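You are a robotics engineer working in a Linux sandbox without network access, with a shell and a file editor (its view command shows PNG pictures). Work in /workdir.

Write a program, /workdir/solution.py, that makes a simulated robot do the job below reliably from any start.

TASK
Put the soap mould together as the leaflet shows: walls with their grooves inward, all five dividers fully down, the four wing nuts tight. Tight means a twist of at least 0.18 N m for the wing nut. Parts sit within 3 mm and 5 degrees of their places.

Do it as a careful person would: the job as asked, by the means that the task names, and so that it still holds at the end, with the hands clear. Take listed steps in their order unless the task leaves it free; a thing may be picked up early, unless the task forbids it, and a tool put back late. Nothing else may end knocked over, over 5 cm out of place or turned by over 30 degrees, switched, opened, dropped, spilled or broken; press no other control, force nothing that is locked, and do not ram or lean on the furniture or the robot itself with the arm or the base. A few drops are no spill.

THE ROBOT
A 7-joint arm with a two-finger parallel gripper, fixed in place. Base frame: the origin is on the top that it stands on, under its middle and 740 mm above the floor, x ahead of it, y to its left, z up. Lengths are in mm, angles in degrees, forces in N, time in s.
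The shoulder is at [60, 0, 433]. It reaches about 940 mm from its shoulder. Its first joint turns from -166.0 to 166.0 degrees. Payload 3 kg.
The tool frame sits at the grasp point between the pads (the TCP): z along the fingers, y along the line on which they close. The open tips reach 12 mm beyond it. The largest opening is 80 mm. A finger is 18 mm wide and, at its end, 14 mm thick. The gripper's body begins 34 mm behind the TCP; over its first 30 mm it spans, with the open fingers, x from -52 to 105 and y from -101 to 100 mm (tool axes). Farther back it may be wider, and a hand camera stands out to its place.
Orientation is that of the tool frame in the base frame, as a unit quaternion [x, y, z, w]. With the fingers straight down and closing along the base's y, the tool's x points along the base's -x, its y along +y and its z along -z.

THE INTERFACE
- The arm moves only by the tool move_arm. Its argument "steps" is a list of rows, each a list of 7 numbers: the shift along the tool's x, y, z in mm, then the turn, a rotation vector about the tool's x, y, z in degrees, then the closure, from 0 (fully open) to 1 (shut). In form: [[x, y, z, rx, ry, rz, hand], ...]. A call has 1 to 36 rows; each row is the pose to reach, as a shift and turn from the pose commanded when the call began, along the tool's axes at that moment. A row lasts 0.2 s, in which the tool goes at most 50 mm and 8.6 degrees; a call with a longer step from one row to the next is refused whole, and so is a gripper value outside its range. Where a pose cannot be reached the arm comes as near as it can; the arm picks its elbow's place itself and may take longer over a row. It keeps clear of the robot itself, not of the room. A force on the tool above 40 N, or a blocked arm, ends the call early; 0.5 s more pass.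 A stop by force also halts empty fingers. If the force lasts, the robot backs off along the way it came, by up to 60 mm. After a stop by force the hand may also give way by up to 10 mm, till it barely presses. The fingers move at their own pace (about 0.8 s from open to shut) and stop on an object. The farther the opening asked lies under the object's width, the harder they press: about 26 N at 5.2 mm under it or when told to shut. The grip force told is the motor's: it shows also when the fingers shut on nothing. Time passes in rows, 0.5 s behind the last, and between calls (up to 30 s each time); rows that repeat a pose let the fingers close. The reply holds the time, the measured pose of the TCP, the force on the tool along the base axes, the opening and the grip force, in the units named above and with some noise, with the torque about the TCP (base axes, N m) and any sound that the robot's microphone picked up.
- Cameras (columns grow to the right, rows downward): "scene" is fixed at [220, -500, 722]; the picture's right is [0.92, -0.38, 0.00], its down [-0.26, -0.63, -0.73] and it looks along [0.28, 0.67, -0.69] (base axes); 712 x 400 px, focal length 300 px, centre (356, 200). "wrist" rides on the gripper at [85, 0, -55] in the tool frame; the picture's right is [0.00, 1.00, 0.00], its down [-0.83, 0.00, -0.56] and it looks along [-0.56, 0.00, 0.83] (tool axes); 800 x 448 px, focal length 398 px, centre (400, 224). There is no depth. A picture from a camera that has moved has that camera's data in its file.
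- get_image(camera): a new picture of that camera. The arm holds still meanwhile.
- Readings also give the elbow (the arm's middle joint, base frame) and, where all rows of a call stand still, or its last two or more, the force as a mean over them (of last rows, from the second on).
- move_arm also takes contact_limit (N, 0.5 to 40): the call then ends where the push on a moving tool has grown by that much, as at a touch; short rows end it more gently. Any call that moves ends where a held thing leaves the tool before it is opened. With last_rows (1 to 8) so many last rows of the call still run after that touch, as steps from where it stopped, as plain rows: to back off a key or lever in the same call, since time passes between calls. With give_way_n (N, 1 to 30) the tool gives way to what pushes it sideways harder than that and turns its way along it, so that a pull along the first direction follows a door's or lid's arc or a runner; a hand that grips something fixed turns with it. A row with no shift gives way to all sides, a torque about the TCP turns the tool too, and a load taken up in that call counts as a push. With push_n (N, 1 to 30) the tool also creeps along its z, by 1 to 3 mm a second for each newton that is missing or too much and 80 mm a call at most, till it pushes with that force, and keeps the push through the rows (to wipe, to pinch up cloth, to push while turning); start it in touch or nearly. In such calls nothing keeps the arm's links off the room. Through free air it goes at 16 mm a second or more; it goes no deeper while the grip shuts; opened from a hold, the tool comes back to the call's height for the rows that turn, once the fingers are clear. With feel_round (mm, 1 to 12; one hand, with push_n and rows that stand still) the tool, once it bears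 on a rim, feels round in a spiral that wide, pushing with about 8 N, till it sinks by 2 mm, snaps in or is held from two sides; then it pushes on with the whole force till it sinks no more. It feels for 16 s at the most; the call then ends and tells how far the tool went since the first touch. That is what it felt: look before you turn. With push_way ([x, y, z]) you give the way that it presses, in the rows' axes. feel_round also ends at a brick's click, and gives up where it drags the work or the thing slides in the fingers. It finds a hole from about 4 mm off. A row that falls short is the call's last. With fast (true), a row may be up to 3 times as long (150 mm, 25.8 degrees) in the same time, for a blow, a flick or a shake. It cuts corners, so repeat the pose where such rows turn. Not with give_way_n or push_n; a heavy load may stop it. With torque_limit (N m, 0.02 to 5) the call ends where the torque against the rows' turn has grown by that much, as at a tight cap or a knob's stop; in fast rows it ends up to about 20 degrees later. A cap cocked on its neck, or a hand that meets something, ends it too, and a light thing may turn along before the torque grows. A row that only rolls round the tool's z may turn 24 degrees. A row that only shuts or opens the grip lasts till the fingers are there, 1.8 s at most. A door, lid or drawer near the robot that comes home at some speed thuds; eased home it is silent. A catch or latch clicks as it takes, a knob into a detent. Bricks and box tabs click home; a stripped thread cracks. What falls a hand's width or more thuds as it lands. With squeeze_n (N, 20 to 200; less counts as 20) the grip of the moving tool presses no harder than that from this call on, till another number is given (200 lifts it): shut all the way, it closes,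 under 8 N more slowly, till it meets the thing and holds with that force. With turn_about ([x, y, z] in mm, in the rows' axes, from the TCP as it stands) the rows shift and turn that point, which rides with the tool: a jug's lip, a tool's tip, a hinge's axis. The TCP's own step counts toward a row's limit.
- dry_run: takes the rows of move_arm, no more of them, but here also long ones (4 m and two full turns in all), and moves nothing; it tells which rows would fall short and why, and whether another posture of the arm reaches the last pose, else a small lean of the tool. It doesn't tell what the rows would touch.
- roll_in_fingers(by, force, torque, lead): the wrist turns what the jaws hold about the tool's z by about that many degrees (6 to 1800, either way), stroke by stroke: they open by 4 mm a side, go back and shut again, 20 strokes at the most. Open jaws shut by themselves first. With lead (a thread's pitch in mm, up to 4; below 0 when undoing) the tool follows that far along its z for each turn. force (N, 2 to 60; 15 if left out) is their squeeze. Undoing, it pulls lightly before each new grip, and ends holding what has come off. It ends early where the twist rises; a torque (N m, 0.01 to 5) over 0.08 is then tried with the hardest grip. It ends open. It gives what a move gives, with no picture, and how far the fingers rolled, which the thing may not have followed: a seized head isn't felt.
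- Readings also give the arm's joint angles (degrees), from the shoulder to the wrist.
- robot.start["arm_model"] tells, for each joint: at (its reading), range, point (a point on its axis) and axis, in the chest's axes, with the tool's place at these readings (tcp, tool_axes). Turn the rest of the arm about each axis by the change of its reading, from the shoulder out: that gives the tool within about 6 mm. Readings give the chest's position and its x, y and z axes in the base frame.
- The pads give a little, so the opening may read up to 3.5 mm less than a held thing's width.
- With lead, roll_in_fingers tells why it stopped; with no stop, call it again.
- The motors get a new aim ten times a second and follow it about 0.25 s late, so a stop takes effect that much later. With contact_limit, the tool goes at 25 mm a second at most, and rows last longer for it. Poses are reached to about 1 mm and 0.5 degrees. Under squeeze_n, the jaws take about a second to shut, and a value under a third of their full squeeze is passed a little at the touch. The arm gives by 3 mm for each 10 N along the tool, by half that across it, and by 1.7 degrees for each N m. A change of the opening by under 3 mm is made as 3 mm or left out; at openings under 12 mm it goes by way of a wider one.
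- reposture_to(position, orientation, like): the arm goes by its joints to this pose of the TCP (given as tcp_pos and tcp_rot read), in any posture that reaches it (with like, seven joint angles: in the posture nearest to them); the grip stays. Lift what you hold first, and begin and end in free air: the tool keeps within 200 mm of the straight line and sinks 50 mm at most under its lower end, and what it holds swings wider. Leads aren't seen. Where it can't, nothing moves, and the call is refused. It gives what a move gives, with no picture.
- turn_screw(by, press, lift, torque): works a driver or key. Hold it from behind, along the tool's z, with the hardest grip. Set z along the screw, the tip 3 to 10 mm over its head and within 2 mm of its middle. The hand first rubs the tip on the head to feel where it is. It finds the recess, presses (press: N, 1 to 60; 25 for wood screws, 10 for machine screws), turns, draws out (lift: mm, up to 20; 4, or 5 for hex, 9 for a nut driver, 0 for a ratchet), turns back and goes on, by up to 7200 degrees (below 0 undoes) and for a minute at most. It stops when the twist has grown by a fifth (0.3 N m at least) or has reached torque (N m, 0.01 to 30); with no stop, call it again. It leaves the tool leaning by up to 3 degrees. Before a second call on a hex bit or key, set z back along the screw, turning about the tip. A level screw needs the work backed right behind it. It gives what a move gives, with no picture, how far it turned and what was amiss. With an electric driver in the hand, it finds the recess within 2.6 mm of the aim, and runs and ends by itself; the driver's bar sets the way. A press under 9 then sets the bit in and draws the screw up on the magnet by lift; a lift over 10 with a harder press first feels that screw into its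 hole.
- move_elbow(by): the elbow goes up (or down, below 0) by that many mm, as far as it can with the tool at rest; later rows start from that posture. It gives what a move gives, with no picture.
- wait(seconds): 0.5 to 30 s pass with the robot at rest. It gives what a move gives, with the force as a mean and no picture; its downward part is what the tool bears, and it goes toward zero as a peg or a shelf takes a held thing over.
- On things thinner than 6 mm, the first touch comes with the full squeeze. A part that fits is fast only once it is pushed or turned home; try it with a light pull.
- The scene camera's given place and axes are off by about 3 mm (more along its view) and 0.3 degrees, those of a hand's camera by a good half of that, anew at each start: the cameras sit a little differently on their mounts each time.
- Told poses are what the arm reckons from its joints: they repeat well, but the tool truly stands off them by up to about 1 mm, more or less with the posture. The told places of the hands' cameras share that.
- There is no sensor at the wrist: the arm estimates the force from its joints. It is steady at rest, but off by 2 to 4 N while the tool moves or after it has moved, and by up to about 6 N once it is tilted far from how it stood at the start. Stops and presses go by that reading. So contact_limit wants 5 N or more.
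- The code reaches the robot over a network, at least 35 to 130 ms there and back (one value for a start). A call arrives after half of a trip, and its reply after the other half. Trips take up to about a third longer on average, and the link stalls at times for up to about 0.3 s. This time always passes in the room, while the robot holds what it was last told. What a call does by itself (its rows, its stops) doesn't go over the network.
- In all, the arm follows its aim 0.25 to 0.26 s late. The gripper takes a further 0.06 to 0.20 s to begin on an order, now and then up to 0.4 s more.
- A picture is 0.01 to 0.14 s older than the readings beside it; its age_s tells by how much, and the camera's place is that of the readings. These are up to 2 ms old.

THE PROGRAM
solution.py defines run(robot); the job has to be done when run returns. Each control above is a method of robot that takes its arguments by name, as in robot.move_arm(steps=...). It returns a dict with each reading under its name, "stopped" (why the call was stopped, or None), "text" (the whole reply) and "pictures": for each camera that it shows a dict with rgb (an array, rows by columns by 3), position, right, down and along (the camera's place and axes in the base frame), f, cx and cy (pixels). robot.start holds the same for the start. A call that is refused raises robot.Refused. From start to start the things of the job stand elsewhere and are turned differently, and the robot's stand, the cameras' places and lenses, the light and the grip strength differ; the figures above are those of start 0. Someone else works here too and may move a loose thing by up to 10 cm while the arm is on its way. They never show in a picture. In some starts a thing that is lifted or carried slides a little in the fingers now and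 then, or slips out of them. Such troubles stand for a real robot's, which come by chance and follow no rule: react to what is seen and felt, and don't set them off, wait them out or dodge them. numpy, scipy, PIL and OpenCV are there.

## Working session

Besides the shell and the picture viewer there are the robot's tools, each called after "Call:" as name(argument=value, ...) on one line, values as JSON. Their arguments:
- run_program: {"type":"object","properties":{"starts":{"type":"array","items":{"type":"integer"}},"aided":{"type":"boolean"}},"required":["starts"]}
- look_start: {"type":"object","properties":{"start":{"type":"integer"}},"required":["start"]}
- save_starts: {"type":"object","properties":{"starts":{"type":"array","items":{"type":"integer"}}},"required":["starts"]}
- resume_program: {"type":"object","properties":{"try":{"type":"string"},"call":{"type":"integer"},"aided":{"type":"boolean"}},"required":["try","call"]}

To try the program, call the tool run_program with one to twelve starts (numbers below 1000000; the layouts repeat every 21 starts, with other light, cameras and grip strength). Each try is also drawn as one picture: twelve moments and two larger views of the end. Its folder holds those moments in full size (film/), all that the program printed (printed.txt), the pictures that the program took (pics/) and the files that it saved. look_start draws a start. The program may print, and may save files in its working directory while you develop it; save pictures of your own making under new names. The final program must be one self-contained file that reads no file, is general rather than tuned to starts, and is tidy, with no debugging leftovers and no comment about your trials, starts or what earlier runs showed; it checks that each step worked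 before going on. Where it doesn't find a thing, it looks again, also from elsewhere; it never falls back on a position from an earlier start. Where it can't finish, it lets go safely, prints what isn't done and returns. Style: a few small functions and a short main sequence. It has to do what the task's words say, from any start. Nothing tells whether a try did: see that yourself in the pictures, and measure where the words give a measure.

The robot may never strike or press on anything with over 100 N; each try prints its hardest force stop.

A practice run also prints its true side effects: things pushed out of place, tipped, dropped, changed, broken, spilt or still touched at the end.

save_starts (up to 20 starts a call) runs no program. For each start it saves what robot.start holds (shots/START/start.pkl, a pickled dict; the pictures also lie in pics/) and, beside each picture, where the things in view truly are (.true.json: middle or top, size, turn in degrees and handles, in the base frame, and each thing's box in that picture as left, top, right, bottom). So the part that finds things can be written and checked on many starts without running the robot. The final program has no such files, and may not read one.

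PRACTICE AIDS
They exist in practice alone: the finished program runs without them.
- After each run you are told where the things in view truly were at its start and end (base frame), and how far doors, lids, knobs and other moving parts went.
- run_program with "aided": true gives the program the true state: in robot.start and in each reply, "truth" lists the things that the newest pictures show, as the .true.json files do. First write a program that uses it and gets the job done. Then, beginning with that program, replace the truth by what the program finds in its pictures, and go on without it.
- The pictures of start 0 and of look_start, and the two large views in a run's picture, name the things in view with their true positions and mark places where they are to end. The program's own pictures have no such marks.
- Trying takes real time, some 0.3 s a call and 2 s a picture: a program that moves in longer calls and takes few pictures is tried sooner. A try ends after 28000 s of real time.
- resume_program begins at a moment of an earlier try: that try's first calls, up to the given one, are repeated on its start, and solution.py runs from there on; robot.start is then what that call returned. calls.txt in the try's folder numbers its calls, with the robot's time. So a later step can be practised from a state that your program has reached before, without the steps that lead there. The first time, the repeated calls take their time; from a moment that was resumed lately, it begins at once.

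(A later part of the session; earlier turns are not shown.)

Call:
run_program(starts=[122,123,124,125,126,127,128,129,130,131,132,133])

```text
start 122: the program ran to its end; ended at 3479 s after 1565 calls; force stops 0; side effects: none; picture: runs/065_start122/film.png
truly, at the start (base frame, mm): long wall middle [899.0, 172.0, 31.0], turned 91.0 degrees; end wall middle [295.0, 113.0, 31.0], turned 180.0 degrees; long wall middle [820.0, 175.0, 31.0], turned -90.0 degrees; end wall middle [295.0, 65.0, 31.0], turned 180.0 degrees; long divider middle [768.0, 175.0, 39.0], turned -90.0 degrees; long divider middle [723.0, 175.0, 39.0], turned -90.0 degrees; cross divider middle [295.0, 161.0, 39.0], turned 180.0 degrees; cross divider middle [295.0, 206.0, 39.0], turned -180.0 degrees; cross divider middle [295.0, 251.0, 39.0], turned -180.0 degrees; wing nut middle [494.0, 289.0, 14.0], turned -55.0 degrees; wing nut middle [513.0, 356.0, 12.0], turned -106.0 degrees; wing nut middle [461.0, 355.0, 13.0], turned -56.0 degrees; wing nut middle [693.0, 300.0, 13.0], turned 88.0 degrees; soap mould board middle [550.0, 200.0, 10.0], turned -180.0 degrees; mould base middle [550.0, 145.0, 48.0], turned 180.0 degrees
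truly, at the end (base frame, mm): long wall middle [554.0, 219.0, 50.0], turned 179.0 degrees; end wall middle [652.0, 145.0, 51.0], turned 89.0 degrees; long wall middle [551.0, 75.0, 50.0], turned -1.0 degrees; end wall middle [454.0, 150.0, 51.0], turned -91.0 degrees; long divider middle [554.0, 169.0, 59.0], turned 179.0 degrees; long divider middle [553.0, 126.0, 59.0], turned 179.0 degrees; cross divider middle [553.0, 148.0, 59.0], turned -91.0 degrees; cross divider middle [601.0, 146.0, 59.0], turned -91.0 degrees; cross divider middle [505.0, 149.0, 59.0], turned -91.0 degrees; wing nut middle [439.0, 76.0, 81.0], turned -143.0 degrees; wing nut middle [442.0, 224.0, 81.0], turned -119.0 degrees; wing nut middle [666.0, 219.0, 81.0], turned 40.0 degrees; wing nut middle [663.0, 71.0, 81.0], turned 26.0 degrees; mould base middle [552.0, 148.0, 48.0], turned 179.0 degrees; soap mould board middle [551.0, 201.0, 10.0], turned -180.0 degrees; leaflet middle [546.0, -158.0, 133.0], turned -177.0 degrees
The mould is together.

start 123: the program ran to its end; ended at 1713 s after 829 calls; force stops 0; side effects: none; picture: runs/065_start123/film.png
truly, at the start (base frame, mm): long wall middle [881.0, 240.0, 31.0], turned -96.0 degrees; end wall middle [295.0, 213.0, 31.0], turned 180.0 degrees; long wall middle [806.0, 250.0, 31.0], turned -87.0 degrees; end wall middle [295.0, 165.0, 31.0], turned 180.0 degrees; long divider middle [768.0, 275.0, 39.0], turned -90.0 degrees; long divider middle [723.0, 275.0, 39.0], turned -90.0 degrees; cross divider middle [295.0, 261.0, 39.0], turned 180.0 degrees; cross divider middle [295.0, 306.0, 39.0], turned 180.0 degrees; cross divider middle [295.0, 351.0, 39.0], turned 180.0 degrees; wing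 nut middle [395.0, 467.0, 10.0], turned 126.0 degrees; wing nut middle [394.0, 351.0, 14.0], turned -60.0 degrees; wing nut middle [629.0, 422.0, 13.0], turned -10.0 degrees; wing nut middle [529.0, 451.0, 13.0], turned 155.0 degrees
truly, at the end (base frame, mm): long wall middle [551.0, 319.0, 50.0], turned 179.0 degrees; end wall middle [649.0, 246.0, 51.0], turned 89.0 degrees; long wall middle [550.0, 175.0, 50.0], turned -1.0 degrees; end wall middle [452.0, 248.0, 51.0], turned -91.0 degrees; long divider middle [551.0, 268.0, 59.0], turned 179.0 degrees; long divider middle [551.0, 225.0, 59.0], turned 179.0 degrees; cross divider middle [551.0, 247.0, 59.0], turned -91.0 degrees; cross divider middle [599.0, 247.0, 59.0], turned -90.0 degrees; cross divider middle [503.0, 247.0, 59.0], turned -91.0 degrees; wing nut middle [438.0, 173.0, 81.0], turned 43.0 degrees; wing nut middle [663.0, 319.0, 81.0], turned -135.0 degrees; wing nut middle [439.0, 321.0, 81.0], turned 63.0 degrees; wing nut middle [662.0, 171.0, 81.0], turned -142.0 degrees; mould base middle [550.0, 246.0, 48.0], turned 180.0 degrees; soap mould board middle [550.0, 300.0, 10.0], turned -180.0 degrees; leaflet middle [540.0, -60.0, 133.0], turned -166.0 degrees
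The mould is together.

start 124: the program ran to its end; ended at 1862 s after 943 calls; force stops 0; side effects: none; picture: runs/065_start124/film.png
truly, at the start (base frame, mm): long wall middle [919.0, -12.0, 30.0], turned -116.0 degrees; end wall middle [295.0, -87.0, 31.0], turned 180.0 degrees; long wall middle [820.0, -25.0, 31.0], turned -90.0 degrees; end wall middle [295.0, -135.0, 31.0], turned 180.0 degrees; long divider middle [768.0, -25.0, 39.0], turned -90.0 degrees; long divider middle [723.0, -25.0, 39.0], turned -90.0 degrees; cross divider middle [295.0, -39.0, 39.0], turned 180.0 degrees; cross divider middle [295.0, 6.0, 39.0], turned 180.0 degrees; cross divider middle [295.0, 51.0, 39.0], turned 180.0 degrees; wing nut middle [615.0, 116.0, 14.0], turned 115.0 degrees; wing nut middle [711.0, 132.0, 14.0], turned 172.0 degrees; wing nut middle [543.0, 160.0, 12.0], turned -93.0 degrees; wing nut middle [529.0, 66.0, 13.0], turned -140.0 degrees; leaflet middle [503.0, -338.0, 133.0], turned -177.0 degrees; mould base middle [550.0, -55.0, 48.0], turned 180.0 degrees
truly, at the end (base frame, mm): long wall middle [552.0, 18.0, 50.0], turned -180.0 degrees; end wall middle [651.0, -54.0, 51.0], turned 90.0 degrees; long wall middle [553.0, -126.0, 50.0], turned 0.0 degrees; end wall middle [453.0, -54.0, 51.0], turned -90.0 degrees; long divider middle [552.0, -32.0, 59.0], turned -180.0 degrees; long divider middle [553.0, -75.0, 59.0], turned -180.0 degrees; cross divider middle [552.0, -54.0, 59.0], turned -90.0 degrees; cross divider middle [600.0, -54.0, 59.0], turned -90.0 degrees; cross divider middle [504.0, -54.0, 59.0], turned -90.0 degrees; wing nut middle [663.0, 21.0, 81.0], turned -161.0 degrees; wing nut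 middle [664.0, -127.0, 81.0], turned 9.0 degrees; wing nut middle [440.0, -129.0, 81.0], turned 175.0 degrees; wing nut middle [439.0, 19.0, 81.0], turned 31.0 degrees; mould base middle [551.0, -54.0, 48.0], turned -180.0 degrees; soap mould board middle [551.0, 0.0, 10.0], turned -180.0 degrees; leaflet middle [503.0, -338.0, 133.0], turned -177.0 degrees
The mould is together.

start 125: the program ran to its end; ended at 1676 s after 828 calls; force stops 0; side effects: none; picture: runs/065_start125/film.png
truly, at the start (base frame, mm): long wall middle [901.0, 172.0, 31.0], turned 71.0 degrees; end wall middle [295.0, 113.0, 31.0], turned 180.0 degrees; long wall middle [820.0, 175.0, 31.0], turned -90.0 degrees; end wall middle [295.0, 65.0, 31.0], turned 180.0 degrees; long divider middle [768.0, 175.0, 39.0], turned -90.0 degrees; long divider middle [723.0, 175.0, 39.0], turned -90.0 degrees; cross divider middle [295.0, 161.0, 39.0], turned 180.0 degrees; cross divider middle [295.0, 206.0, 39.0], turned -180.0 degrees; cross divider middle [295.0, 251.0, 39.0], turned -180.0 degrees; wing nut middle [414.0, 329.0, 14.0], turned 86.0 degrees; wing nut middle [332.0, 348.0, 14.0], turned -84.0 degrees; wing nut middle [754.0, 306.0, 13.0], turned 66.0 degrees; wing nut middle [656.0, 340.0, 13.0], turned -150.0 degrees
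truly, at the end (base frame, mm): long wall middle [557.0, 218.0, 50.0], turned -179.0 degrees; end wall middle [658.0, 148.0, 51.0], turned 91.0 degrees; long wall middle [561.0, 74.0, 50.0], turned 1.0 degrees; end wall middle [461.0, 144.0, 51.0], turned -89.0 degrees; long divider middle [559.0, 168.0, 59.0], turned -179.0 degrees; long divider middle [561.0, 125.0, 59.0], turned -179.0 degrees; cross divider middle [560.0, 146.0, 59.0], turned -89.0 degrees; cross divider middle [608.0, 147.0, 59.0], turned -89.0 degrees; cross divider middle [512.0, 145.0, 59.0], turned -89.0 degrees; wing nut middle [449.0, 70.0, 81.0], turned -151.0 degrees; wing nut middle [673.0, 74.0, 81.0], turned 27.0 degrees; wing nut middle [669.0, 222.0, 81.0], turned -139.0 degrees; wing nut middle [445.0, 218.0, 81.0], turned 51.0 degrees; mould base middle [559.0, 146.0, 48.0], turned -179.0 degrees; soap mould board middle [552.0, 201.0, 10.0], turned -180.0 degrees; leaflet middle [499.0, -152.0, 133.0], turned 164.0 degrees
The mould is together.

start 126: the program ran to its end; ended at 1634 s after 812 calls; force stops 0; side effects: none; picture: runs/065_start126/film.png
truly, at the start (base frame, mm): long wall middle [874.0, -16.0, 29.0], turned 123.0 degrees; end wall middle [245.0, -137.0, 31.0], turned -180.0 degrees; long wall middle [770.0, -75.0, 31.0], turned -90.0 degrees; end wall middle [245.0, -185.0, 31.0], turned -180.0 degrees; long divider middle [718.0, -75.0, 39.0], turned -90.0 degrees; long divider middle [673.0, -75.0, 39.0], turned -90.0 degrees; cross divider middle [245.0, -89.0, 39.0], turned 180.0 degrees; cross divider middle [245.0, -44.0, 39.0], turned -180.0 degrees; cross divider middle [245.0, 1.0, 39.0], turned -180.0 degrees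; wing nut middle [402.0, 22.0, 14.0], turned 172.0 degrees; wing nut middle [295.0, 109.0, 12.0], turned 159.0 degrees; wing nut middle [365.0, 58.0, 13.0], turned -124.0 degrees; wing nut middle [595.0, 63.0, 13.0], turned -171.0 degrees; leaflet middle [531.0, -426.0, 133.0], turned -175.0 degrees
truly, at the end (base frame, mm): long wall middle [498.0, -28.0, 50.0], turned 178.0 degrees; end wall middle [595.0, -103.0, 51.0], turned 88.0 degrees; long wall middle [494.0, -172.0, 50.0], turned -2.0 degrees; end wall middle [398.0, -97.0, 51.0], turned -91.0 degrees; long divider middle [497.0, -79.0, 59.0], turned 178.0 degrees; long divider middle [496.0, -121.0, 59.0], turned 178.0 degrees; cross divider middle [496.0, -100.0, 59.0], turned -92.0 degrees; cross divider middle [544.0, -102.0, 59.0], turned -92.0 degrees; cross divider middle [448.0, -99.0, 59.0], turned -92.0 degrees; wing nut middle [609.0, -29.0, 81.0], turned 25.0 degrees; wing nut middle [381.0, -170.0, 81.0], turned -9.0 degrees; wing nut middle [385.0, -22.0, 81.0], turned 30.0 degrees; wing nut middle [605.0, -177.0, 81.0], turned -13.0 degrees; mould base middle [495.0, -100.0, 48.0], turned 178.0 degrees; soap mould board middle [501.0, -50.0, 10.0], turned -180.0 degrees; leaflet middle [531.0, -426.0, 133.0], turned -175.0 degrees
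The mould is together.

start 127: the program ran to its end; ended at 1638 s after 810 calls; force stops 0; side effects: none; picture: runs/065_start127/film.png
truly, at the start (base frame, mm): long wall middle [750.0, -429.0, 31.0], turned 36.0 degrees; end wall middle [324.0, -23.0, 31.0], turned 135.0 degrees; long wall middle [739.0, -350.0, 31.0], turned -135.0 degrees; end wall middle [290.0, -57.0, 31.0], turned 135.0 degrees; long divider middle [702.0, -313.0, 39.0], turned -135.0 degrees; long divider middle [670.0, -281.0, 39.0], turned -135.0 degrees; cross divider middle [358.0, 11.0, 39.0], turned 135.0 degrees; cross divider middle [390.0, 43.0, 39.0], turned 135.0 degrees; cross divider middle [421.0, 75.0, 39.0], turned 135.0 degrees; wing nut middle [787.0, -166.0, 14.0], turned -76.0 degrees; wing nut middle [806.0, -224.0, 14.0], turned 138.0 degrees; wing nut middle [749.0, -102.0, 12.0], turned 94.0 degrees; wing nut middle [624.0, -46.0, 13.0], turned -74.0 degrees; soap mould board middle [566.0, -141.0, 10.0], turned 135.0 degrees; mould base middle [527.0, -180.0, 48.0], turned 135.0 degrees
truly, at the end (base frame, mm): long wall middle [583.0, -133.0, 50.0], turned 134.0 degrees; end wall middle [601.0, -254.0, 51.0], turned 44.0 degrees; long wall middle [480.0, -234.0, 50.0], turned -46.0 degrees; end wall middle [462.0, -113.0, 51.0], turned -136.0 degrees; long divider middle [546.0, -168.0, 59.0], turned 134.0 degrees; long divider middle [516.0, -198.0, 59.0], turned 134.0 degrees; cross divider middle [531.0, -184.0, 59.0], turned 44.0 degrees; cross divider middle [565.0, -218.0, 59.0], turned 45.0 degrees; cross divider middle [498.0, -149.0, 59.0], turned 45.0 degrees; wing nut middle [662.0, -211.0, 81.0], turned -19.0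 degrees; wing nut middle [556.0, -314.0, 81.0], turned -18.0 degrees; wing nut middle [399.0, -154.0, 81.0], turned -14.0 degrees; wing nut middle [505.0, -51.0, 81.0], turned -4.0 degrees; mould base middle [531.0, -183.0, 48.0], turned 134.0 degrees; soap mould board middle [567.0, -142.0, 10.0], turned 135.0 degrees; leaflet middle [295.0, -365.0, 133.0], turned 124.0 degrees
The mould is together.

start 128: the program ran to its end; ended at 2559 s after 1183 calls; force stops 0; side effects: none; picture: runs/065_start128/film.png
truly, at the start (base frame, mm): long wall middle [900.0, 5.0, 13.0], turned 79.0 degrees; end wall middle [245.0, -137.0, 31.0], turned 180.0 degrees; long wall middle [776.0, -34.0, 31.0], turned -83.0 degrees; end wall middle [245.0, -185.0, 31.0], turned 180.0 degrees; long divider middle [718.0, -75.0, 39.0], turned -90.0 degrees; long divider middle [673.0, -75.0, 39.0], turned -90.0 degrees; cross divider middle [245.0, -89.0, 39.0], turned 180.0 degrees; cross divider middle [245.0, -44.0, 39.0], turned 180.0 degrees; cross divider middle [245.0, 1.0, 39.0], turned 180.0 degrees; wing nut middle [510.0, 75.0, 14.0], turned 83.0 degrees; wing nut middle [707.0, 71.0, 13.0], turned -121.0 degrees; wing nut middle [640.0, 77.0, 13.0], turned 102.0 degrees; wing nut middle [439.0, 34.0, 13.0], turned -115.0 degrees; leaflet middle [503.0, -412.0, 133.0], turned -178.0 degrees; mould base middle [500.0, -105.0, 48.0], turned 180.0 degrees; soap mould board middle [500.0, -50.0, 10.0], turned 180.0 degrees
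truly, at the end (base frame, mm): long wall middle [499.0, -32.0, 50.0], turned 180.0 degrees; end wall middle [597.0, -104.0, 51.0], turned 89.0 degrees; long wall middle [499.0, -176.0, 50.0], turned 0.0 degrees; end wall middle [401.0, -104.0, 51.0], turned -90.0 degrees; long divider middle [499.0, -82.0, 59.0], turned -180.0 degrees; long divider middle [499.0, -125.0, 59.0], turned -180.0 degrees; cross divider middle [499.0, -103.0, 59.0], turned -90.0 degrees; cross divider middle [547.0, -103.0, 59.0], turned -90.0 degrees; cross divider middle [451.0, -103.0, 59.0], turned -90.0 degrees; wing nut middle [611.0, -178.0, 81.0], turned -30.0 degrees; wing nut middle [387.0, -178.0, 81.0], turned -13.0 degrees; wing nut middle [611.0, -30.0, 81.0], turned 4.0 degrees; wing nut middle [387.0, -30.0, 81.0], turned 0.0 degrees; mould base middle [499.0, -104.0, 48.0], turned 180.0 degrees; leaflet middle [503.0, -412.0, 133.0], turned -178.0 degrees; soap mould board middle [501.0, -50.0, 10.0], turned -180.0 degrees
The mould is together.

start 129: the simulator could not run this start; take another

start 130: the program ran to its end; ended at 1699 s after 813 calls; force stops 0; side effects: none; picture: runs/065_start130/film.png
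truly, at the start (base frame, mm): long wall middle [699.0, 569.0, 31.0], turned -23.0 degrees; end wall middle [341.0, 76.0, 31.0], turned -135.0 degrees; long wall middle [668.0, 491.0, 31.0], turned -45.0 degrees; end wall middle [375.0, 42.0, 31.0], turned -135.0 degrees; long divider middle [631.0, 455.0, 39.0], turned -45.0 degrees; long divider middle [600.0, 423.0, 39.0], turned -45.0 degrees; cross divider middle [307.0, 110.0, 39.0], turned -135.0 degrees; cross divider middle [275.0, 142.0, 39.0], turned -135.0 degrees; cross divider middle [243.0, 174.0, 39.0], turned -135.0 degrees; wing nut middle [518.0, 552.0, 14.0], turned 111.0 degrees; wing nut middle [424.0, 451.0, 14.0], turned -58.0 degrees; wing nut middle [332.0, 300.0, 13.0], turned 60.0 degrees; wing nut middle [373.0, 421.0, 13.0], turned 17.0 degrees; mould base middle [499.0, 279.0, 48.0], turned -135.0 degrees; soap mould board middle [460.0, 318.0, 10.0], turned -135.0 degrees; leaflet middle [671.0, 46.0, 133.0], turned -150.0 degrees
truly, at the end (base frame, mm): long wall middle [450.0, 333.0, 50.0], turned -136.0 degrees; end wall middle [571.0, 351.0, 51.0], turned 134.0 degrees; long wall middle [551.0, 230.0, 50.0], turned 44.0 degrees; end wall middle [430.0, 213.0, 51.0], turned -46.0 degrees; long divider middle [485.0, 297.0, 59.0], turned -136.0 degrees; long divider middle [516.0, 267.0, 59.0], turned -136.0 degrees; cross divider middle [501.0, 282.0, 59.0], turned -46.0 degrees; cross divider middle [535.0, 316.0, 59.0], turned -46.0 degrees; cross divider middle [466.0, 248.0, 59.0], turned -46.0 degrees; wing nut middle [368.0, 256.0, 81.0], turned -116.0 degrees; wing nut middle [528.0, 412.0, 81.0], turned -113.0 degrees; wing nut middle [471.0, 150.0, 81.0], turned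 47.0 degrees; wing nut middle [632.0, 306.0, 81.0], turned 53.0 degrees; mould base middle [500.0, 281.0, 48.0], turned -136.0 degrees; leaflet middle [671.0, 46.0, 133.0], turned -150.0 degrees; soap mould board middle [460.0, 320.0, 10.0], turned -135.0 degrees
The mould is together.

start 131: the program ran to its end; ended at 1651 s after 823 calls; force stops 0; side effects: none; picture: runs/065_start131/film.png
truly, at the start (base frame, mm): long wall middle [909.0, -79.0, 31.0], turned 71.0 degrees; end wall middle [295.0, -87.0, 31.0], turned 180.0 degrees; long wall middle [820.0, -25.0, 31.0], turned -90.0 degrees; end wall middle [295.0, -135.0, 31.0], turned 180.0 degrees; long divider middle [768.0, -25.0, 39.0], turned -90.0 degrees; long divider middle [723.0, -25.0, 39.0], turned -90.0 degrees; cross divider middle [295.0, -39.0, 39.0], turned 180.0 degrees; cross divider middle [295.0, 6.0, 39.0], turned -180.0 degrees; cross divider middle [295.0, 51.0, 39.0], turned -180.0 degrees; wing nut middle [714.0, 139.0, 14.0], turned 131.0 degrees; wing nut middle [652.0, 108.0, 14.0], turned 75.0 degrees; wing nut middle [555.0, 110.0, 13.0], turned 92.0 degrees; wing nut middle [419.0, 103.0, 13.0], turned -52.0 degrees; soap mould board middle [550.0, 0.0, 10.0], turned -180.0 degrees; mould base middle [550.0, -55.0, 48.0], turned 180.0 degrees
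truly, at the end (base frame, mm): long wall middle [553.0, 16.0, 50.0], turned 180.0 degrees; end wall middle [652.0, -56.0, 51.0], turned 90.0 degrees; long wall middle [552.0, -128.0, 50.0], turned 0.0 degrees; end wall middle [454.0, -55.0, 51.0], turned -90.0 degrees; long divider middle [553.0, -34.0, 59.0], turned 180.0 degrees; long divider middle [553.0, -77.0, 59.0], turned 180.0 degrees; cross divider middle [553.0, -56.0, 59.0], turned -90.0 degrees; cross divider middle [601.0, -55.0, 59.0], turned -90.0 degrees; cross divider middle [505.0, -56.0, 59.0], turned -90.0 degrees; wing nut middle [664.0, -130.0, 81.0], turned 6.0 degrees; wing nut middle [665.0, 18.0, 81.0], turned 17.0 degrees; wing nut middle [440.0, -129.0, 81.0], turned -12.0 degrees; wing nut middle [441.0, 19.0, 81.0], turned 24.0 degrees; mould base middle [552.0, -56.0, 48.0], turned 180.0 degrees; soap mould board middle [551.0, 0.0, 10.0], turned -180.0 degrees; leaflet middle [590.0, -373.0, 133.0], turned 172.0 degrees
The mould is together.

start 132: the program ran to its end; ended at 1708 s after 862 calls; force stops 0; side effects: none; picture: runs/065_start132/film.png
truly, at the start (base frame, mm): long wall middle [909.0, -41.0, 31.0], turned -73.0 degrees; end wall middle [295.0, -87.0, 31.0], turned 180.0 degrees; long wall middle [820.0, -25.0, 31.0], turned -90.0 degrees; end wall middle [295.0, -135.0, 31.0], turned 180.0 degrees; long divider middle [768.0, -25.0, 39.0], turned -90.0 degrees; long divider middle [723.0, -25.0, 39.0], turned -90.0 degrees; cross divider middle [295.0, -39.0, 39.0], turned 180.0 degrees; cross divider middle [295.0, 6.0, 39.0], turned -180.0 degrees; cross divider middle [295.0, 51.0, 39.0], turned -180.0 degrees; wing nut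 middle [518.0, 176.0, 6.0], turned 178.0 degrees; wing nut middle [651.0, 134.0, 14.0], turned -56.0 degrees; wing nut middle [428.0, 126.0, 13.0], turned -48.0 degrees; wing nut middle [528.0, 66.0, 13.0], turned 36.0 degrees; soap mould board middle [550.0, 0.0, 10.0], turned -180.0 degrees; mould base middle [550.0, -55.0, 48.0], turned 180.0 degrees
truly, at the end (base frame, mm): long wall middle [556.0, 20.0, 50.0], turned 179.0 degrees; end wall middle [654.0, -53.0, 51.0], turned 89.0 degrees; long wall middle [554.0, -123.0, 50.0], turned -1.0 degrees; end wall middle [457.0, -51.0, 51.0], turned -91.0 degrees; long divider middle [556.0, -30.0, 59.0], turned 179.0 degrees; long divider middle [556.0, -73.0, 59.0], turned 179.0 degrees; cross divider middle [556.0, -51.0, 59.0], turned -91.0 degrees; cross divider middle [604.0, -53.0, 59.0], turned -91.0 degrees; cross divider middle [508.0, -51.0, 59.0], turned -91.0 degrees; wing nut middle [441.0, -124.0, 81.0], turned -172.0 degrees; wing nut middle [668.0, 20.0, 81.0], turned -156.0 degrees; wing nut middle [444.0, 24.0, 81.0], turned 32.0 degrees; wing nut middle [665.0, -128.0, 81.0], turned 7.0 degrees; mould base middle [554.0, -52.0, 48.0], turned 179.0 degrees; leaflet middle [591.0, -343.0, 133.0], turned 165.0 degrees; soap mould board middle [552.0, 1.0, 10.0], turned -180.0 degrees
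The mould is together.

start 133: the program ran to its end; ended at 1907 s after 954 calls; force stops 0; side effects: none; picture: runs/065_start133/film.png
truly, at the start (base frame, mm): long wall middle [875.0, 225.0, 31.0], turned -90.0 degrees; end wall middle [295.0, 163.0, 31.0], turned -180.0 degrees; long wall middle [820.0, 225.0, 31.0], turned -90.0 degrees; end wall middle [295.0, 115.0, 31.0], turned -180.0 degrees; long divider middle [768.0, 225.0, 39.0], turned -90.0 degrees; long divider middle [723.0, 225.0, 39.0], turned -90.0 degrees; cross divider middle [295.0, 211.0, 39.0], turned 180.0 degrees; cross divider middle [295.0, 256.0, 39.0], turned -180.0 degrees; cross divider middle [295.0, 301.0, 39.0], turned -180.0 degrees; wing nut middle [483.0, 388.0, 14.0], turned 18.0 degrees; wing nut middle [566.0, 339.0, 14.0], turned 104.0 degrees; wing nut middle [582.0, 407.0, 12.0], turned -115.0 degrees; wing nut middle [549.0, 398.0, 13.0], turned 80.0 degrees; leaflet middle [499.0, -92.0, 133.0], turned -178.0 degrees; mould base middle [550.0, 195.0, 48.0], turned 180.0 degrees; soap mould board middle [550.0, 250.0, 10.0], turned -180.0 degrees
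truly, at the end (base frame, mm): long wall middle [555.0, 269.0, 50.0], turned 180.0 degrees; end wall middle [654.0, 197.0, 51.0], turned 90.0 degrees; long wall middle [555.0, 125.0, 50.0], turned 0.0 degrees; end wall middle [457.0, 197.0, 51.0], turned -90.0 degrees; long divider middle [555.0, 219.0, 59.0], turned 180.0 degrees; long divider middle [555.0, 176.0, 59.0], turned 180.0 degrees; cross divider middle [555.0, 197.0, 59.0], turned -90.0 degrees; cross divider middle [603.0, 197.0, 59.0], turned -90.0 degrees; cross divider middle [507.0, 197.0, 59.0], turned -90.0 degrees; wing nut middle [443.0, 271.0, 81.0], turned 61.0 degrees; wing nut middle [666.0, 122.0, 81.0], turned -146.0 degrees; wing nut middle [667.0, 270.0, 81.0], turned -138.0 degrees; wing nut middle [442.0, 123.0, 81.0], turned 40.0 degrees; mould base middle [554.0, 197.0, 48.0], turned 180.0 degrees; soap mould board middle [551.0, 251.0, 10.0], turned -180.0 degrees; leaflet middle [499.0, -92.0, 133.0], turned -178.0 degrees
The mould is together.
```

```bash
cd /workdir && cmp solution.py tidy.py && cmp solution.py runs/065_start122/solution.py && echo same && ls runs/065_start122 | head -20 && cat runs/065_start122/printed.txt | tail -40; for s in 123 124 125 126 127 128 130 131 132 133; do echo "== $s"; cat runs/065_start$s/printed.txt | tail -8; done
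```

```text
same
calls.txt
film
film.png
pics
printed.txt
solution.py
The mould is together.
== 123
The mould is together.
== 124
The mould is together.
== 125
The mould is together.
== 126
The mould is together.
== 127
The mould is together.
== 128
The mould is together.
== 130
The mould is together.
== 131
The mould is together.
== 132
The mould is together.
== 133
The mould is together.
```

View /workdir/runs/065_start122/film.png

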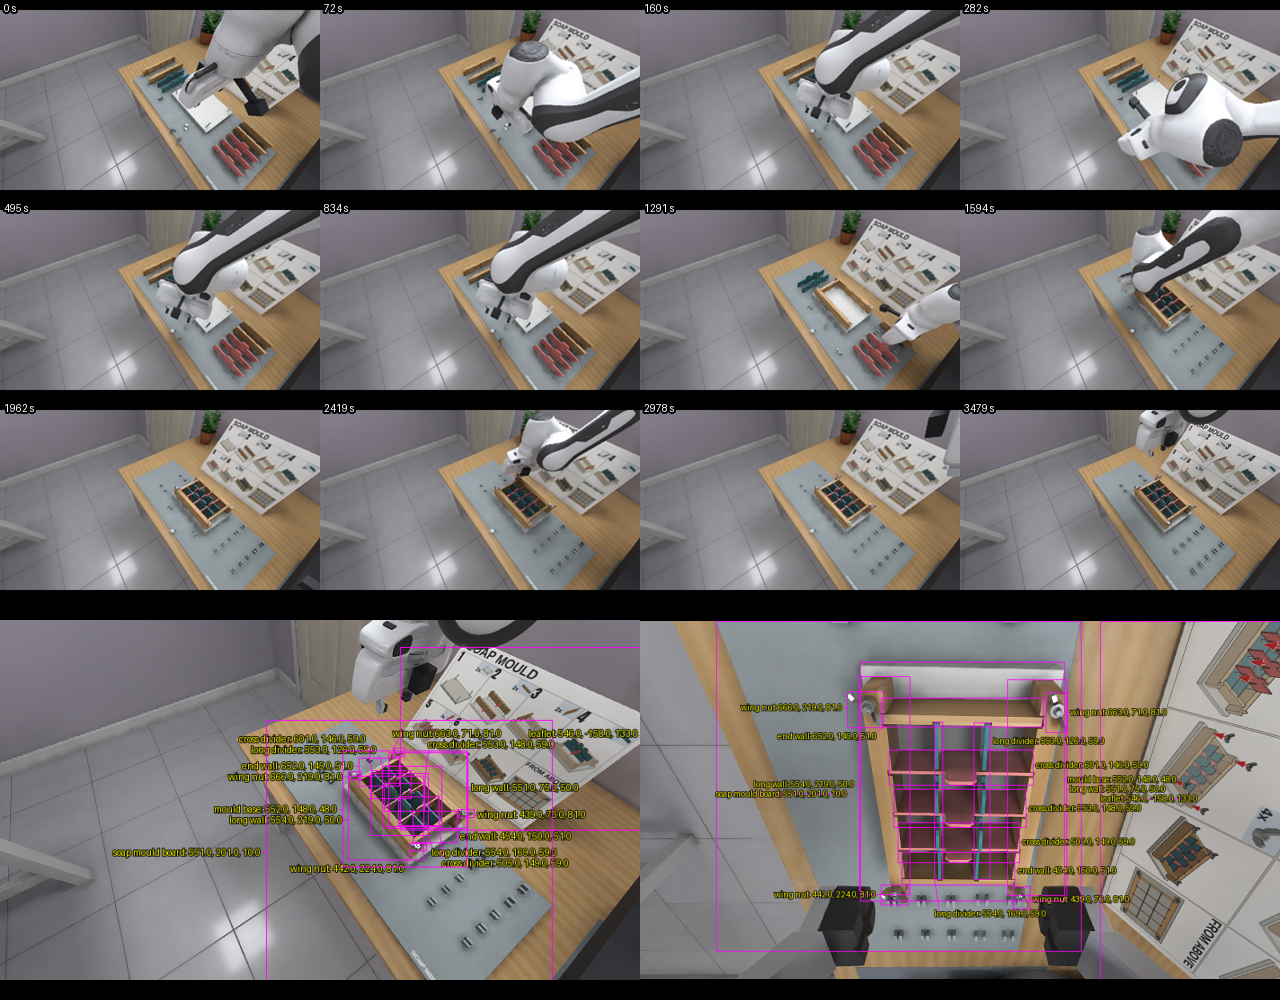

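```bash
cd /workdir && cat cmap.py | head -40; cat mp.py | head -30; head -c 1500 runs/065_start122/calls.txt; ls runs/065_start122/pics | wc -l; for s in 122 123 124 125 126 127 128 130 131 132 133; do echo "== $s $(wc -l < runs/065_start$s/calls.txt) $(tail -1 runs/065_start$s/calls.txt | cut -c1-100)"; grep -ci -E "left the|leaves|slip|thud" runs/065_start$s/calls.txt; done
```

```text
import sys,glob,os
run=sys.argv[1]; lo,hi=int(sys.argv[2]),int(sys.argv[3])
pics=sorted(int(os.path.basename(f).split('_')[0]) for f in glob.glob(f'runs/{run}/pics/*.png'))
pics=[p for p in pics if p]; k=0; cur=0; t0=0
for l in open(f'runs/{run}/calls.txt'):
    p=l.split(); t=float(p[1])
    tag=''
    if p[3]=='get_image': cur=pics[k]; k+=1; tag=f'pic {cur}'
    if lo<=cur<=hi: print(p[0],p[1],'%.1f'%(t-t0),p[3],tag)
    t0=t
import sys,glob,cv2,numpy as np
run=sys.argv[1]; cols=int(sys.argv[2]); sc=float(sys.argv[3]); ims=[]
for n in sys.argv[4:]:
    f=sorted(glob.glob(f'runs/{run}/pics/{int(n):03d}_*.png'))[-1]; im=cv2.resize(cv2.imread(f),(int(800*sc),int(448*sc)),interpolation=cv2.INTER_AREA)
    cv2.putText(im,n,(4,16),0,0.55,(0,255,255),1); ims.append(im)
while len(ims)%cols: ims.append(ims[0]*0)
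cv2.imwrite('pics/a.png',np.vstack([np.hstack(ims[i:i+cols]) for i in range(0,len(ims),cols)]))
1 0.8 s move_arm
2 1.5 s move_arm
3 2.3 s move_arm
4 3.4 s move_arm
5 3.5 s get_image
6 5.7 s move_arm
7 5.7 s get_image
8 9.0 s move_arm
9 9.0 s get_image
10 11.0 s move_arm
11 11.1 s get_image
12 12.9 s move_arm
13 13.0 s get_image
14 14.5 s move_arm
15 14.6 s get_image
16 16.4 s move_arm
17 16.5 s get_image
18 21.1 s move_arm
19 23.5 s move_arm
20 23.6 s get_image
21 27.1 s move_arm
22 27.2 s get_image
23 29.0 s move_arm
24 29.0 s get_image
25 33.6 s move_arm
26 35.0 s move_arm
27 35.1 s get_image
28 66.4 s move_arm
29 66.5 s get_image
30 71.1 s move_arm
31 72.1 s move_arm
32 72.1 s get_image
33 75.7 s move_arm
34 76.7 s move_elbow
35 76.7 s get_image
36 80.8 s move_arm
37 84.6 s move_arm
38 85.6 s move_arm
39 85.6 s get_image
40 87.5 s move_arm
41 89.7 s move_arm
42 90.7 s move_arm
43 91.6 s move_arm
44 93.3 s move_arm
45 94.9 s move_arm
46 95.9 s move_arm
47 97.2 s move_arm
48 98.6 s move_arm
49 100.1 s move_arm
50 103.3 s move_arm
51 103.4 s get_image
52 105.4 s move_arm
53 105.4 s get_image
54 107.0 s move_arm
55 107.0 s get_image
56 108.5 s move_arm
57 108.5 s get_image
58 110.3 s move_arm
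59 110.3 s get_image
60 114.9 s move_arm
61 117.3 s move_arm
62 117.4 s get_image
63 120.9 s move_arm
64 120.9 s get_image
65 122.7 s move_arm
66 122.8 s get_image
67 127.4 s move_arm
68 128.7 s move_arm
69 128.8 s get_image
70 160.2 s move_arm
71 160.3 s get_image
72 165.0 s move_arm
73 166.0 s move_arm
74 166.0 s get_image
75 169.6 s move_arm
76 170.6 s move_elbow
77 170.6 s get_i730
== 122 1565 1565 3478.5 s move_arm
0
== 123 829 829 1712.7 s move_arm
0
== 124 943 943 1862.0 s move_arm
0
== 125 828 828 1676.1 s move_arm
0
== 126 812 812 1633.8 s move_arm
0
== 127 810 810 1638.4 s move_arm
0
== 128 1183 1183 2559.0 s move_arm
0
== 130 813 813 1699.2 s move_arm
0
== 131 823 823 1650.5 s move_arm
0
== 132 862 862 1708.2 s move_arm
0
== 133 954 954 1907.3 s move_arm
0
```

View /workdir/runs/065_start128/film.png

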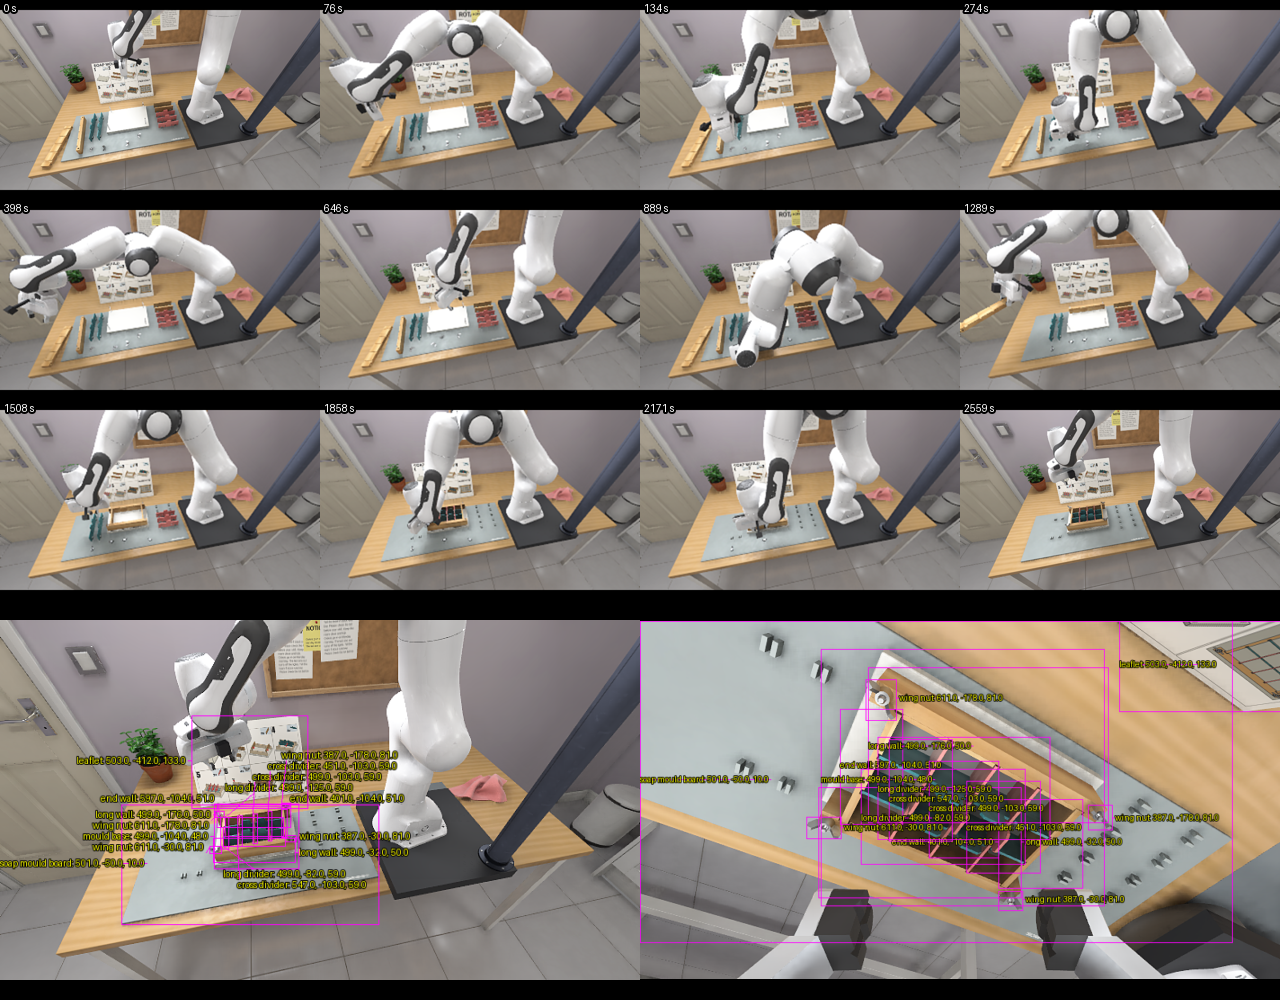

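```bash
cd /workdir && python cmap.py 065_start122 0 2000 | grep pic | awk '{print $2, $6}' | awk 'NR%6==0' | tr '\n' ';'; echo; grep -v -E "move_arm|get_image" runs/065_start122/calls.txt | tr '\n' ';'; echo; for s in 124 133 123; do echo "== $s"; grep -v -E "move_arm|get_image" runs/065_start$s/calls.txt | tr '\n' ';'; echo; done; grep -n "^def " solution.py | tail -60; sed -n '/^def run/,$p' solution.py
```

```text
14.6 17;66.5 35;107.0 67;128.8 83;191.5 103;219.9 123;273.2 140;324.7 167;343.5 182;410.2 201;445.5 222;504.4 240;552.1 263;571.0 277;648.3 309;666.3 322;731.2 338;776.9 358;794.7 372;855.4 387;903.4 405;951.2 427;1038.5 473;1097.6 504;1118.7 520;1190.3 540;1239.3 569;1284.1 596;1341.0 627;1387.0 659;1433.5 692;1478.8 719;1537.5 751;1724.4 841;1807.3 885;1826.3 899;1891.9 917;1933.7 932;1990.6 951;2031.5 968;2105.1 1005;2283.4 1090;2342.7 1125;2529.7 1214;2552.8 1230;2614.5 1246;2642.0 1264;2696.5 1279;2739.9 1299;2762.8 1314;2833.7 1333;2861.9 1351;2915.2 1366;2956.1 1383;2988.9 1406;3044.3 1421;3105.5 1451;3168.6 1485;3261.1 1531;3314.0 1563;
34 76.7 s move_elbow;76 170.6 s move_elbow;84 191.4 s move_elbow;95 209.5 s move_elbow;117 273.1 s move_elbow;120 283.2 s move_elbow;126 293.5 s move_elbow;131 310.6 s move_elbow;151 337.9 s move_elbow;164 390.2 s move_elbow;172 410.1 s move_elbow;176 420.7 s move_elbow;183 437.2 s move_elbow;190 443.6 s move_elbow;208 504.3 s move_elbow;216 523.8 s move_elbow;220 534.2 s move_elbow;227 550.0 s move_elbow;232 555.2 s move_elbow;254 619.5 s move_elbow;259 629.8 s move_elbow;273 648.3 s move_elbow;312 758.6 s move_elbow;351 862.0 s move_elbow;355 872.4 s move_elbow;372 920.5 s move_elbow;375 932.6 s move_elbow;384 950.2 s move_elbow;432 1042.7 s move_elbow;444 1070.2 s move_elbow;464 1102.5 s move_elbow;467 1105.0 s move_elbow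;470 1108.0 s move_elbow;488 1169.8 s move_elbow;494 1190.3 s move_elbow;519 1235.7 s move_elbow;570 1324.8 s move_elbow;682 1498.4 s move_elbow;686 1508.7 s move_elbow;778 1701.7 s move_elbow;781 1706.2 s move_elbow;787 1723.3 s move_elbow;814 1780.8 s move_elbow;841 1820.7 s move_elbow;856 1874.0 s move_elbow;859 1886.0 s move_elbow;877 1933.6 s move_elbow;882 1945.1 s move_elbow;900 2002.9 s move_elbow;908 2023.7 s move_elbow;912 2031.5 s move_elbow;915 2036.1 s move_elbow;921 2053.0 s move_elbow;944 2095.3 s move_elbow;1035 2288.2 s move_elbow;1039 2297.6 s move_elbow;1059 2329.7 s move_elbow;1065 2341.6 s move_elbow;1087 2382.5 s move_elbow;1162 2541.1 s move_elbow;1177 2594.8 s move_elbow;1180 2605.2 s move_elbow;1196 2631.7 s move_elbow;1223 2713.3 s move_elbow;1227 2724.1 s move_elbow;1240 2742.6 s move_elbow;1258 2803.2 s move_elbow;1266 2823.2 s move_elbow;1270 2833.7 s move_elbow;1281 2851.4 s move_elbow;1303 2915.1 s move_elbow;1306 2925.4 s move_elbow;1312 2935.6 s move_elbow;1320 2956.0 s move_elbow;1324 2967.7 s move_elbow;1337 2984.2 s move_elbow;1340 2987.0 s move_elbow;1360 3049.2 s move_elbow;1363 3060.0 s move_elbow;1394 3122.0 s move_elbow;1399 3131.8 s move_elbow;
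== 124
20 26.2 s move_elbow;35 81.6 s move_elbow;40 96.0 s move_elbow;68 153.4 s move_elbow;91 196.1 s move_elbow;97 209.1 s move_elbow;100 214.0 s move_elbow;135 284.6 s move_elbow;141 301.5 s move_elbow;161 334.5 s move_elbow;165 345.4 s move_elbow;231 485.2 s move_elbow;253 523.8 s move_elbow;262 546.2 s move_elbow;370 686.1 s move_elbow;382 736.8 s move_elbow;389 751.0 s move_elbow;456 861.5 s move_elbow;556 1022.2 s move_elbow;560 1028.8 s move_elbow;586 1075.6 s move_elbow;653 1234.2 s move_elbow;659 1251.2 s move_elbow;765 1466.6 s move_elbow;
== 133
20 23.0 s move_elbow;35 76.6 s move_elbow;60 117.6 s move_elbow;83 156.3 s move_elbow;87 166.7 s move_elbow;108 209.3 s move_elbow;118 232.8 s move_elbow;140 274.6 s move_elbow;145 289.6 s move_elbow;166 324.3 s move_elbow;172 337.8 s move_elbow;195 377.8 s move_elbow;224 420.0 s move_elbow;244 480.7 s move_elbow;269 533.3 s move_elbow;282 558.5 s move_elbow;315 632.4 s move_elbow;321 642.4 s move_elbow;326 656.3 s move_elbow;346 686.7 s move_elbow;350 697.2 s move_elbow;444 885.8 s move_elbow;592 1127.7 s move_elbow;614 1175.8 s move_elbow;684 1324.3 s move_elbow;763 1498.2 s move_elbow;769 1508.6 s move_elbow;774 1522.8 s move_elbow;800 1568.1 s move_elbow;864 1715.9 s move_elbow;
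== 123
13 17.7 s move_elbow;35 82.6 s move_elbow;41 100.8 s move_elbow;51 121.8 s move_elbow;72 159.3 s move_elbow;78 168.8 s move_elbow;84 185.8 s move_elbow;105 221.3 s move_elbow;109 232.2 s move_elbow;121 262.1 s move_elbow;141 294.9 s move_elbow;145 305.5 s move_elbow;155 333.5 s move_elbow;214 449.6 s move_elbow;219 463.8 s move_elbow;242 505.3 s move_elbow;248 523.0 s move_elbow;268 559.2 s move_elbow;272 569.8 s move_elbow;303 626.1 s move_elbow;311 645.9 s move_elbow;374 744.6 s move_elbow;466 893.3 s move_elbow;470 903.9 s move_elbow;476 921.5 s move_elbow;499 965.6 s move_elbow;562 1109.8 s move_elbow;565 1114.4 s move_elbow;657 1319.5 s move_elbow;737 1515.6 s move_elbow;
1245:def look_again(bench, thing, slack, least):
1257:def pinch(bench, thing, tool, opening, on_ground):
1281:def set_down(bench, pose):
1315:def stage(pose):
1320:def plan_grasp(bench, kind, part, quick=False):
1354:def faces_away(part, view, others):
1361:def approach(bench, kind, part):
1376:def take(bench, kind, part, grasp):
1390:def in_fingers(view, held, pitches):
1407:def see_held(bench, pitches=(0, -4, 4, -8, 8)):
1421:def hover(bench, seat, height, see):
1446:def level(bench, kind, seat):
1458:def blocked_end(bench, seat):
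1467:def insert(bench, kind, seat):
1492:def check_seated(bench, kind, seat):
1509:def rests_for(kind, grip):
1520:def part_pinches(bench, kind, part, quick=False):
1549:def square_up(held, axis, point):
1556:def see_pinched(bench):
1572:def may_be_taken(bench, kind, part):
1579:def can_release(bench, pose, width):
1585:def free_places(bench, kind, rests, width):
1601:def resting_place(bench, kind):
1611:def leads_on(bench, kind, part, tool, opening):
1619:def put_aside(bench, kind):
1634:def turn_over(bench, kind, part):
1646:def slid(bench, part, yaw, far):
1659:def awkwardness(bench, part, moved):
1668:def sweeps(bench, kind, part, flat):
1684:def nudge(bench, kind, part):
1702:def seat_under(bench, kind, part):
1711:def place(bench, kind):
1739:def look_at_nut(bench, nut):
1752:def can_pinch(bench, tool, nut, also=()):
1757:def upright_pinch(bench, nut):
1765:def least_tilt(grip):
1770:def tip_pinches(nut, ground, worst=180):
1780:def other_pinches(nut, ground):
1788:def nut_places(bench, nut, yaws):
1799:def standing_place(bench, nut):
1815:def lying_place(bench, nut, by_tips):
1832:def drawn_in(bench, poses, height, share):
1840:def fall_risk(bench, way):
1846:def carry_low(bench, goal, via=()):
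1867:def see_nut(bench):
1880:def some_pinch(bench, nut):
1888:def turn_up(bench, nut, tool):
1897:def stand_nut(bench, nut):
1911:def stand_nuts(bench):
1945:def start_nut(bench, stud):
1972:def nut_on(bench, stud):
1993:def feels_tight(spindle):
2006:def tighten(bench, stud):
2028:def fasten(bench, stud):
2045:def put_away(bench):
2057:def let_go(bench):
2073:def persist(bench, step, *arguments):
2088:def look_over(bench):
2098:def assemble(bench):
2111:def run(robot):
def run(robot):
    bench = Bench(Arm(robot))
    undone = assemble(bench)
    try:
        let_go(bench)
    except (Trouble, robot.Refused) as trouble:
        print(f"The hand is not clear: {trouble}.")
    print(f"Not done: {', '.join(undone)} ({bench.trouble})." if undone else "The mould is together.")
```

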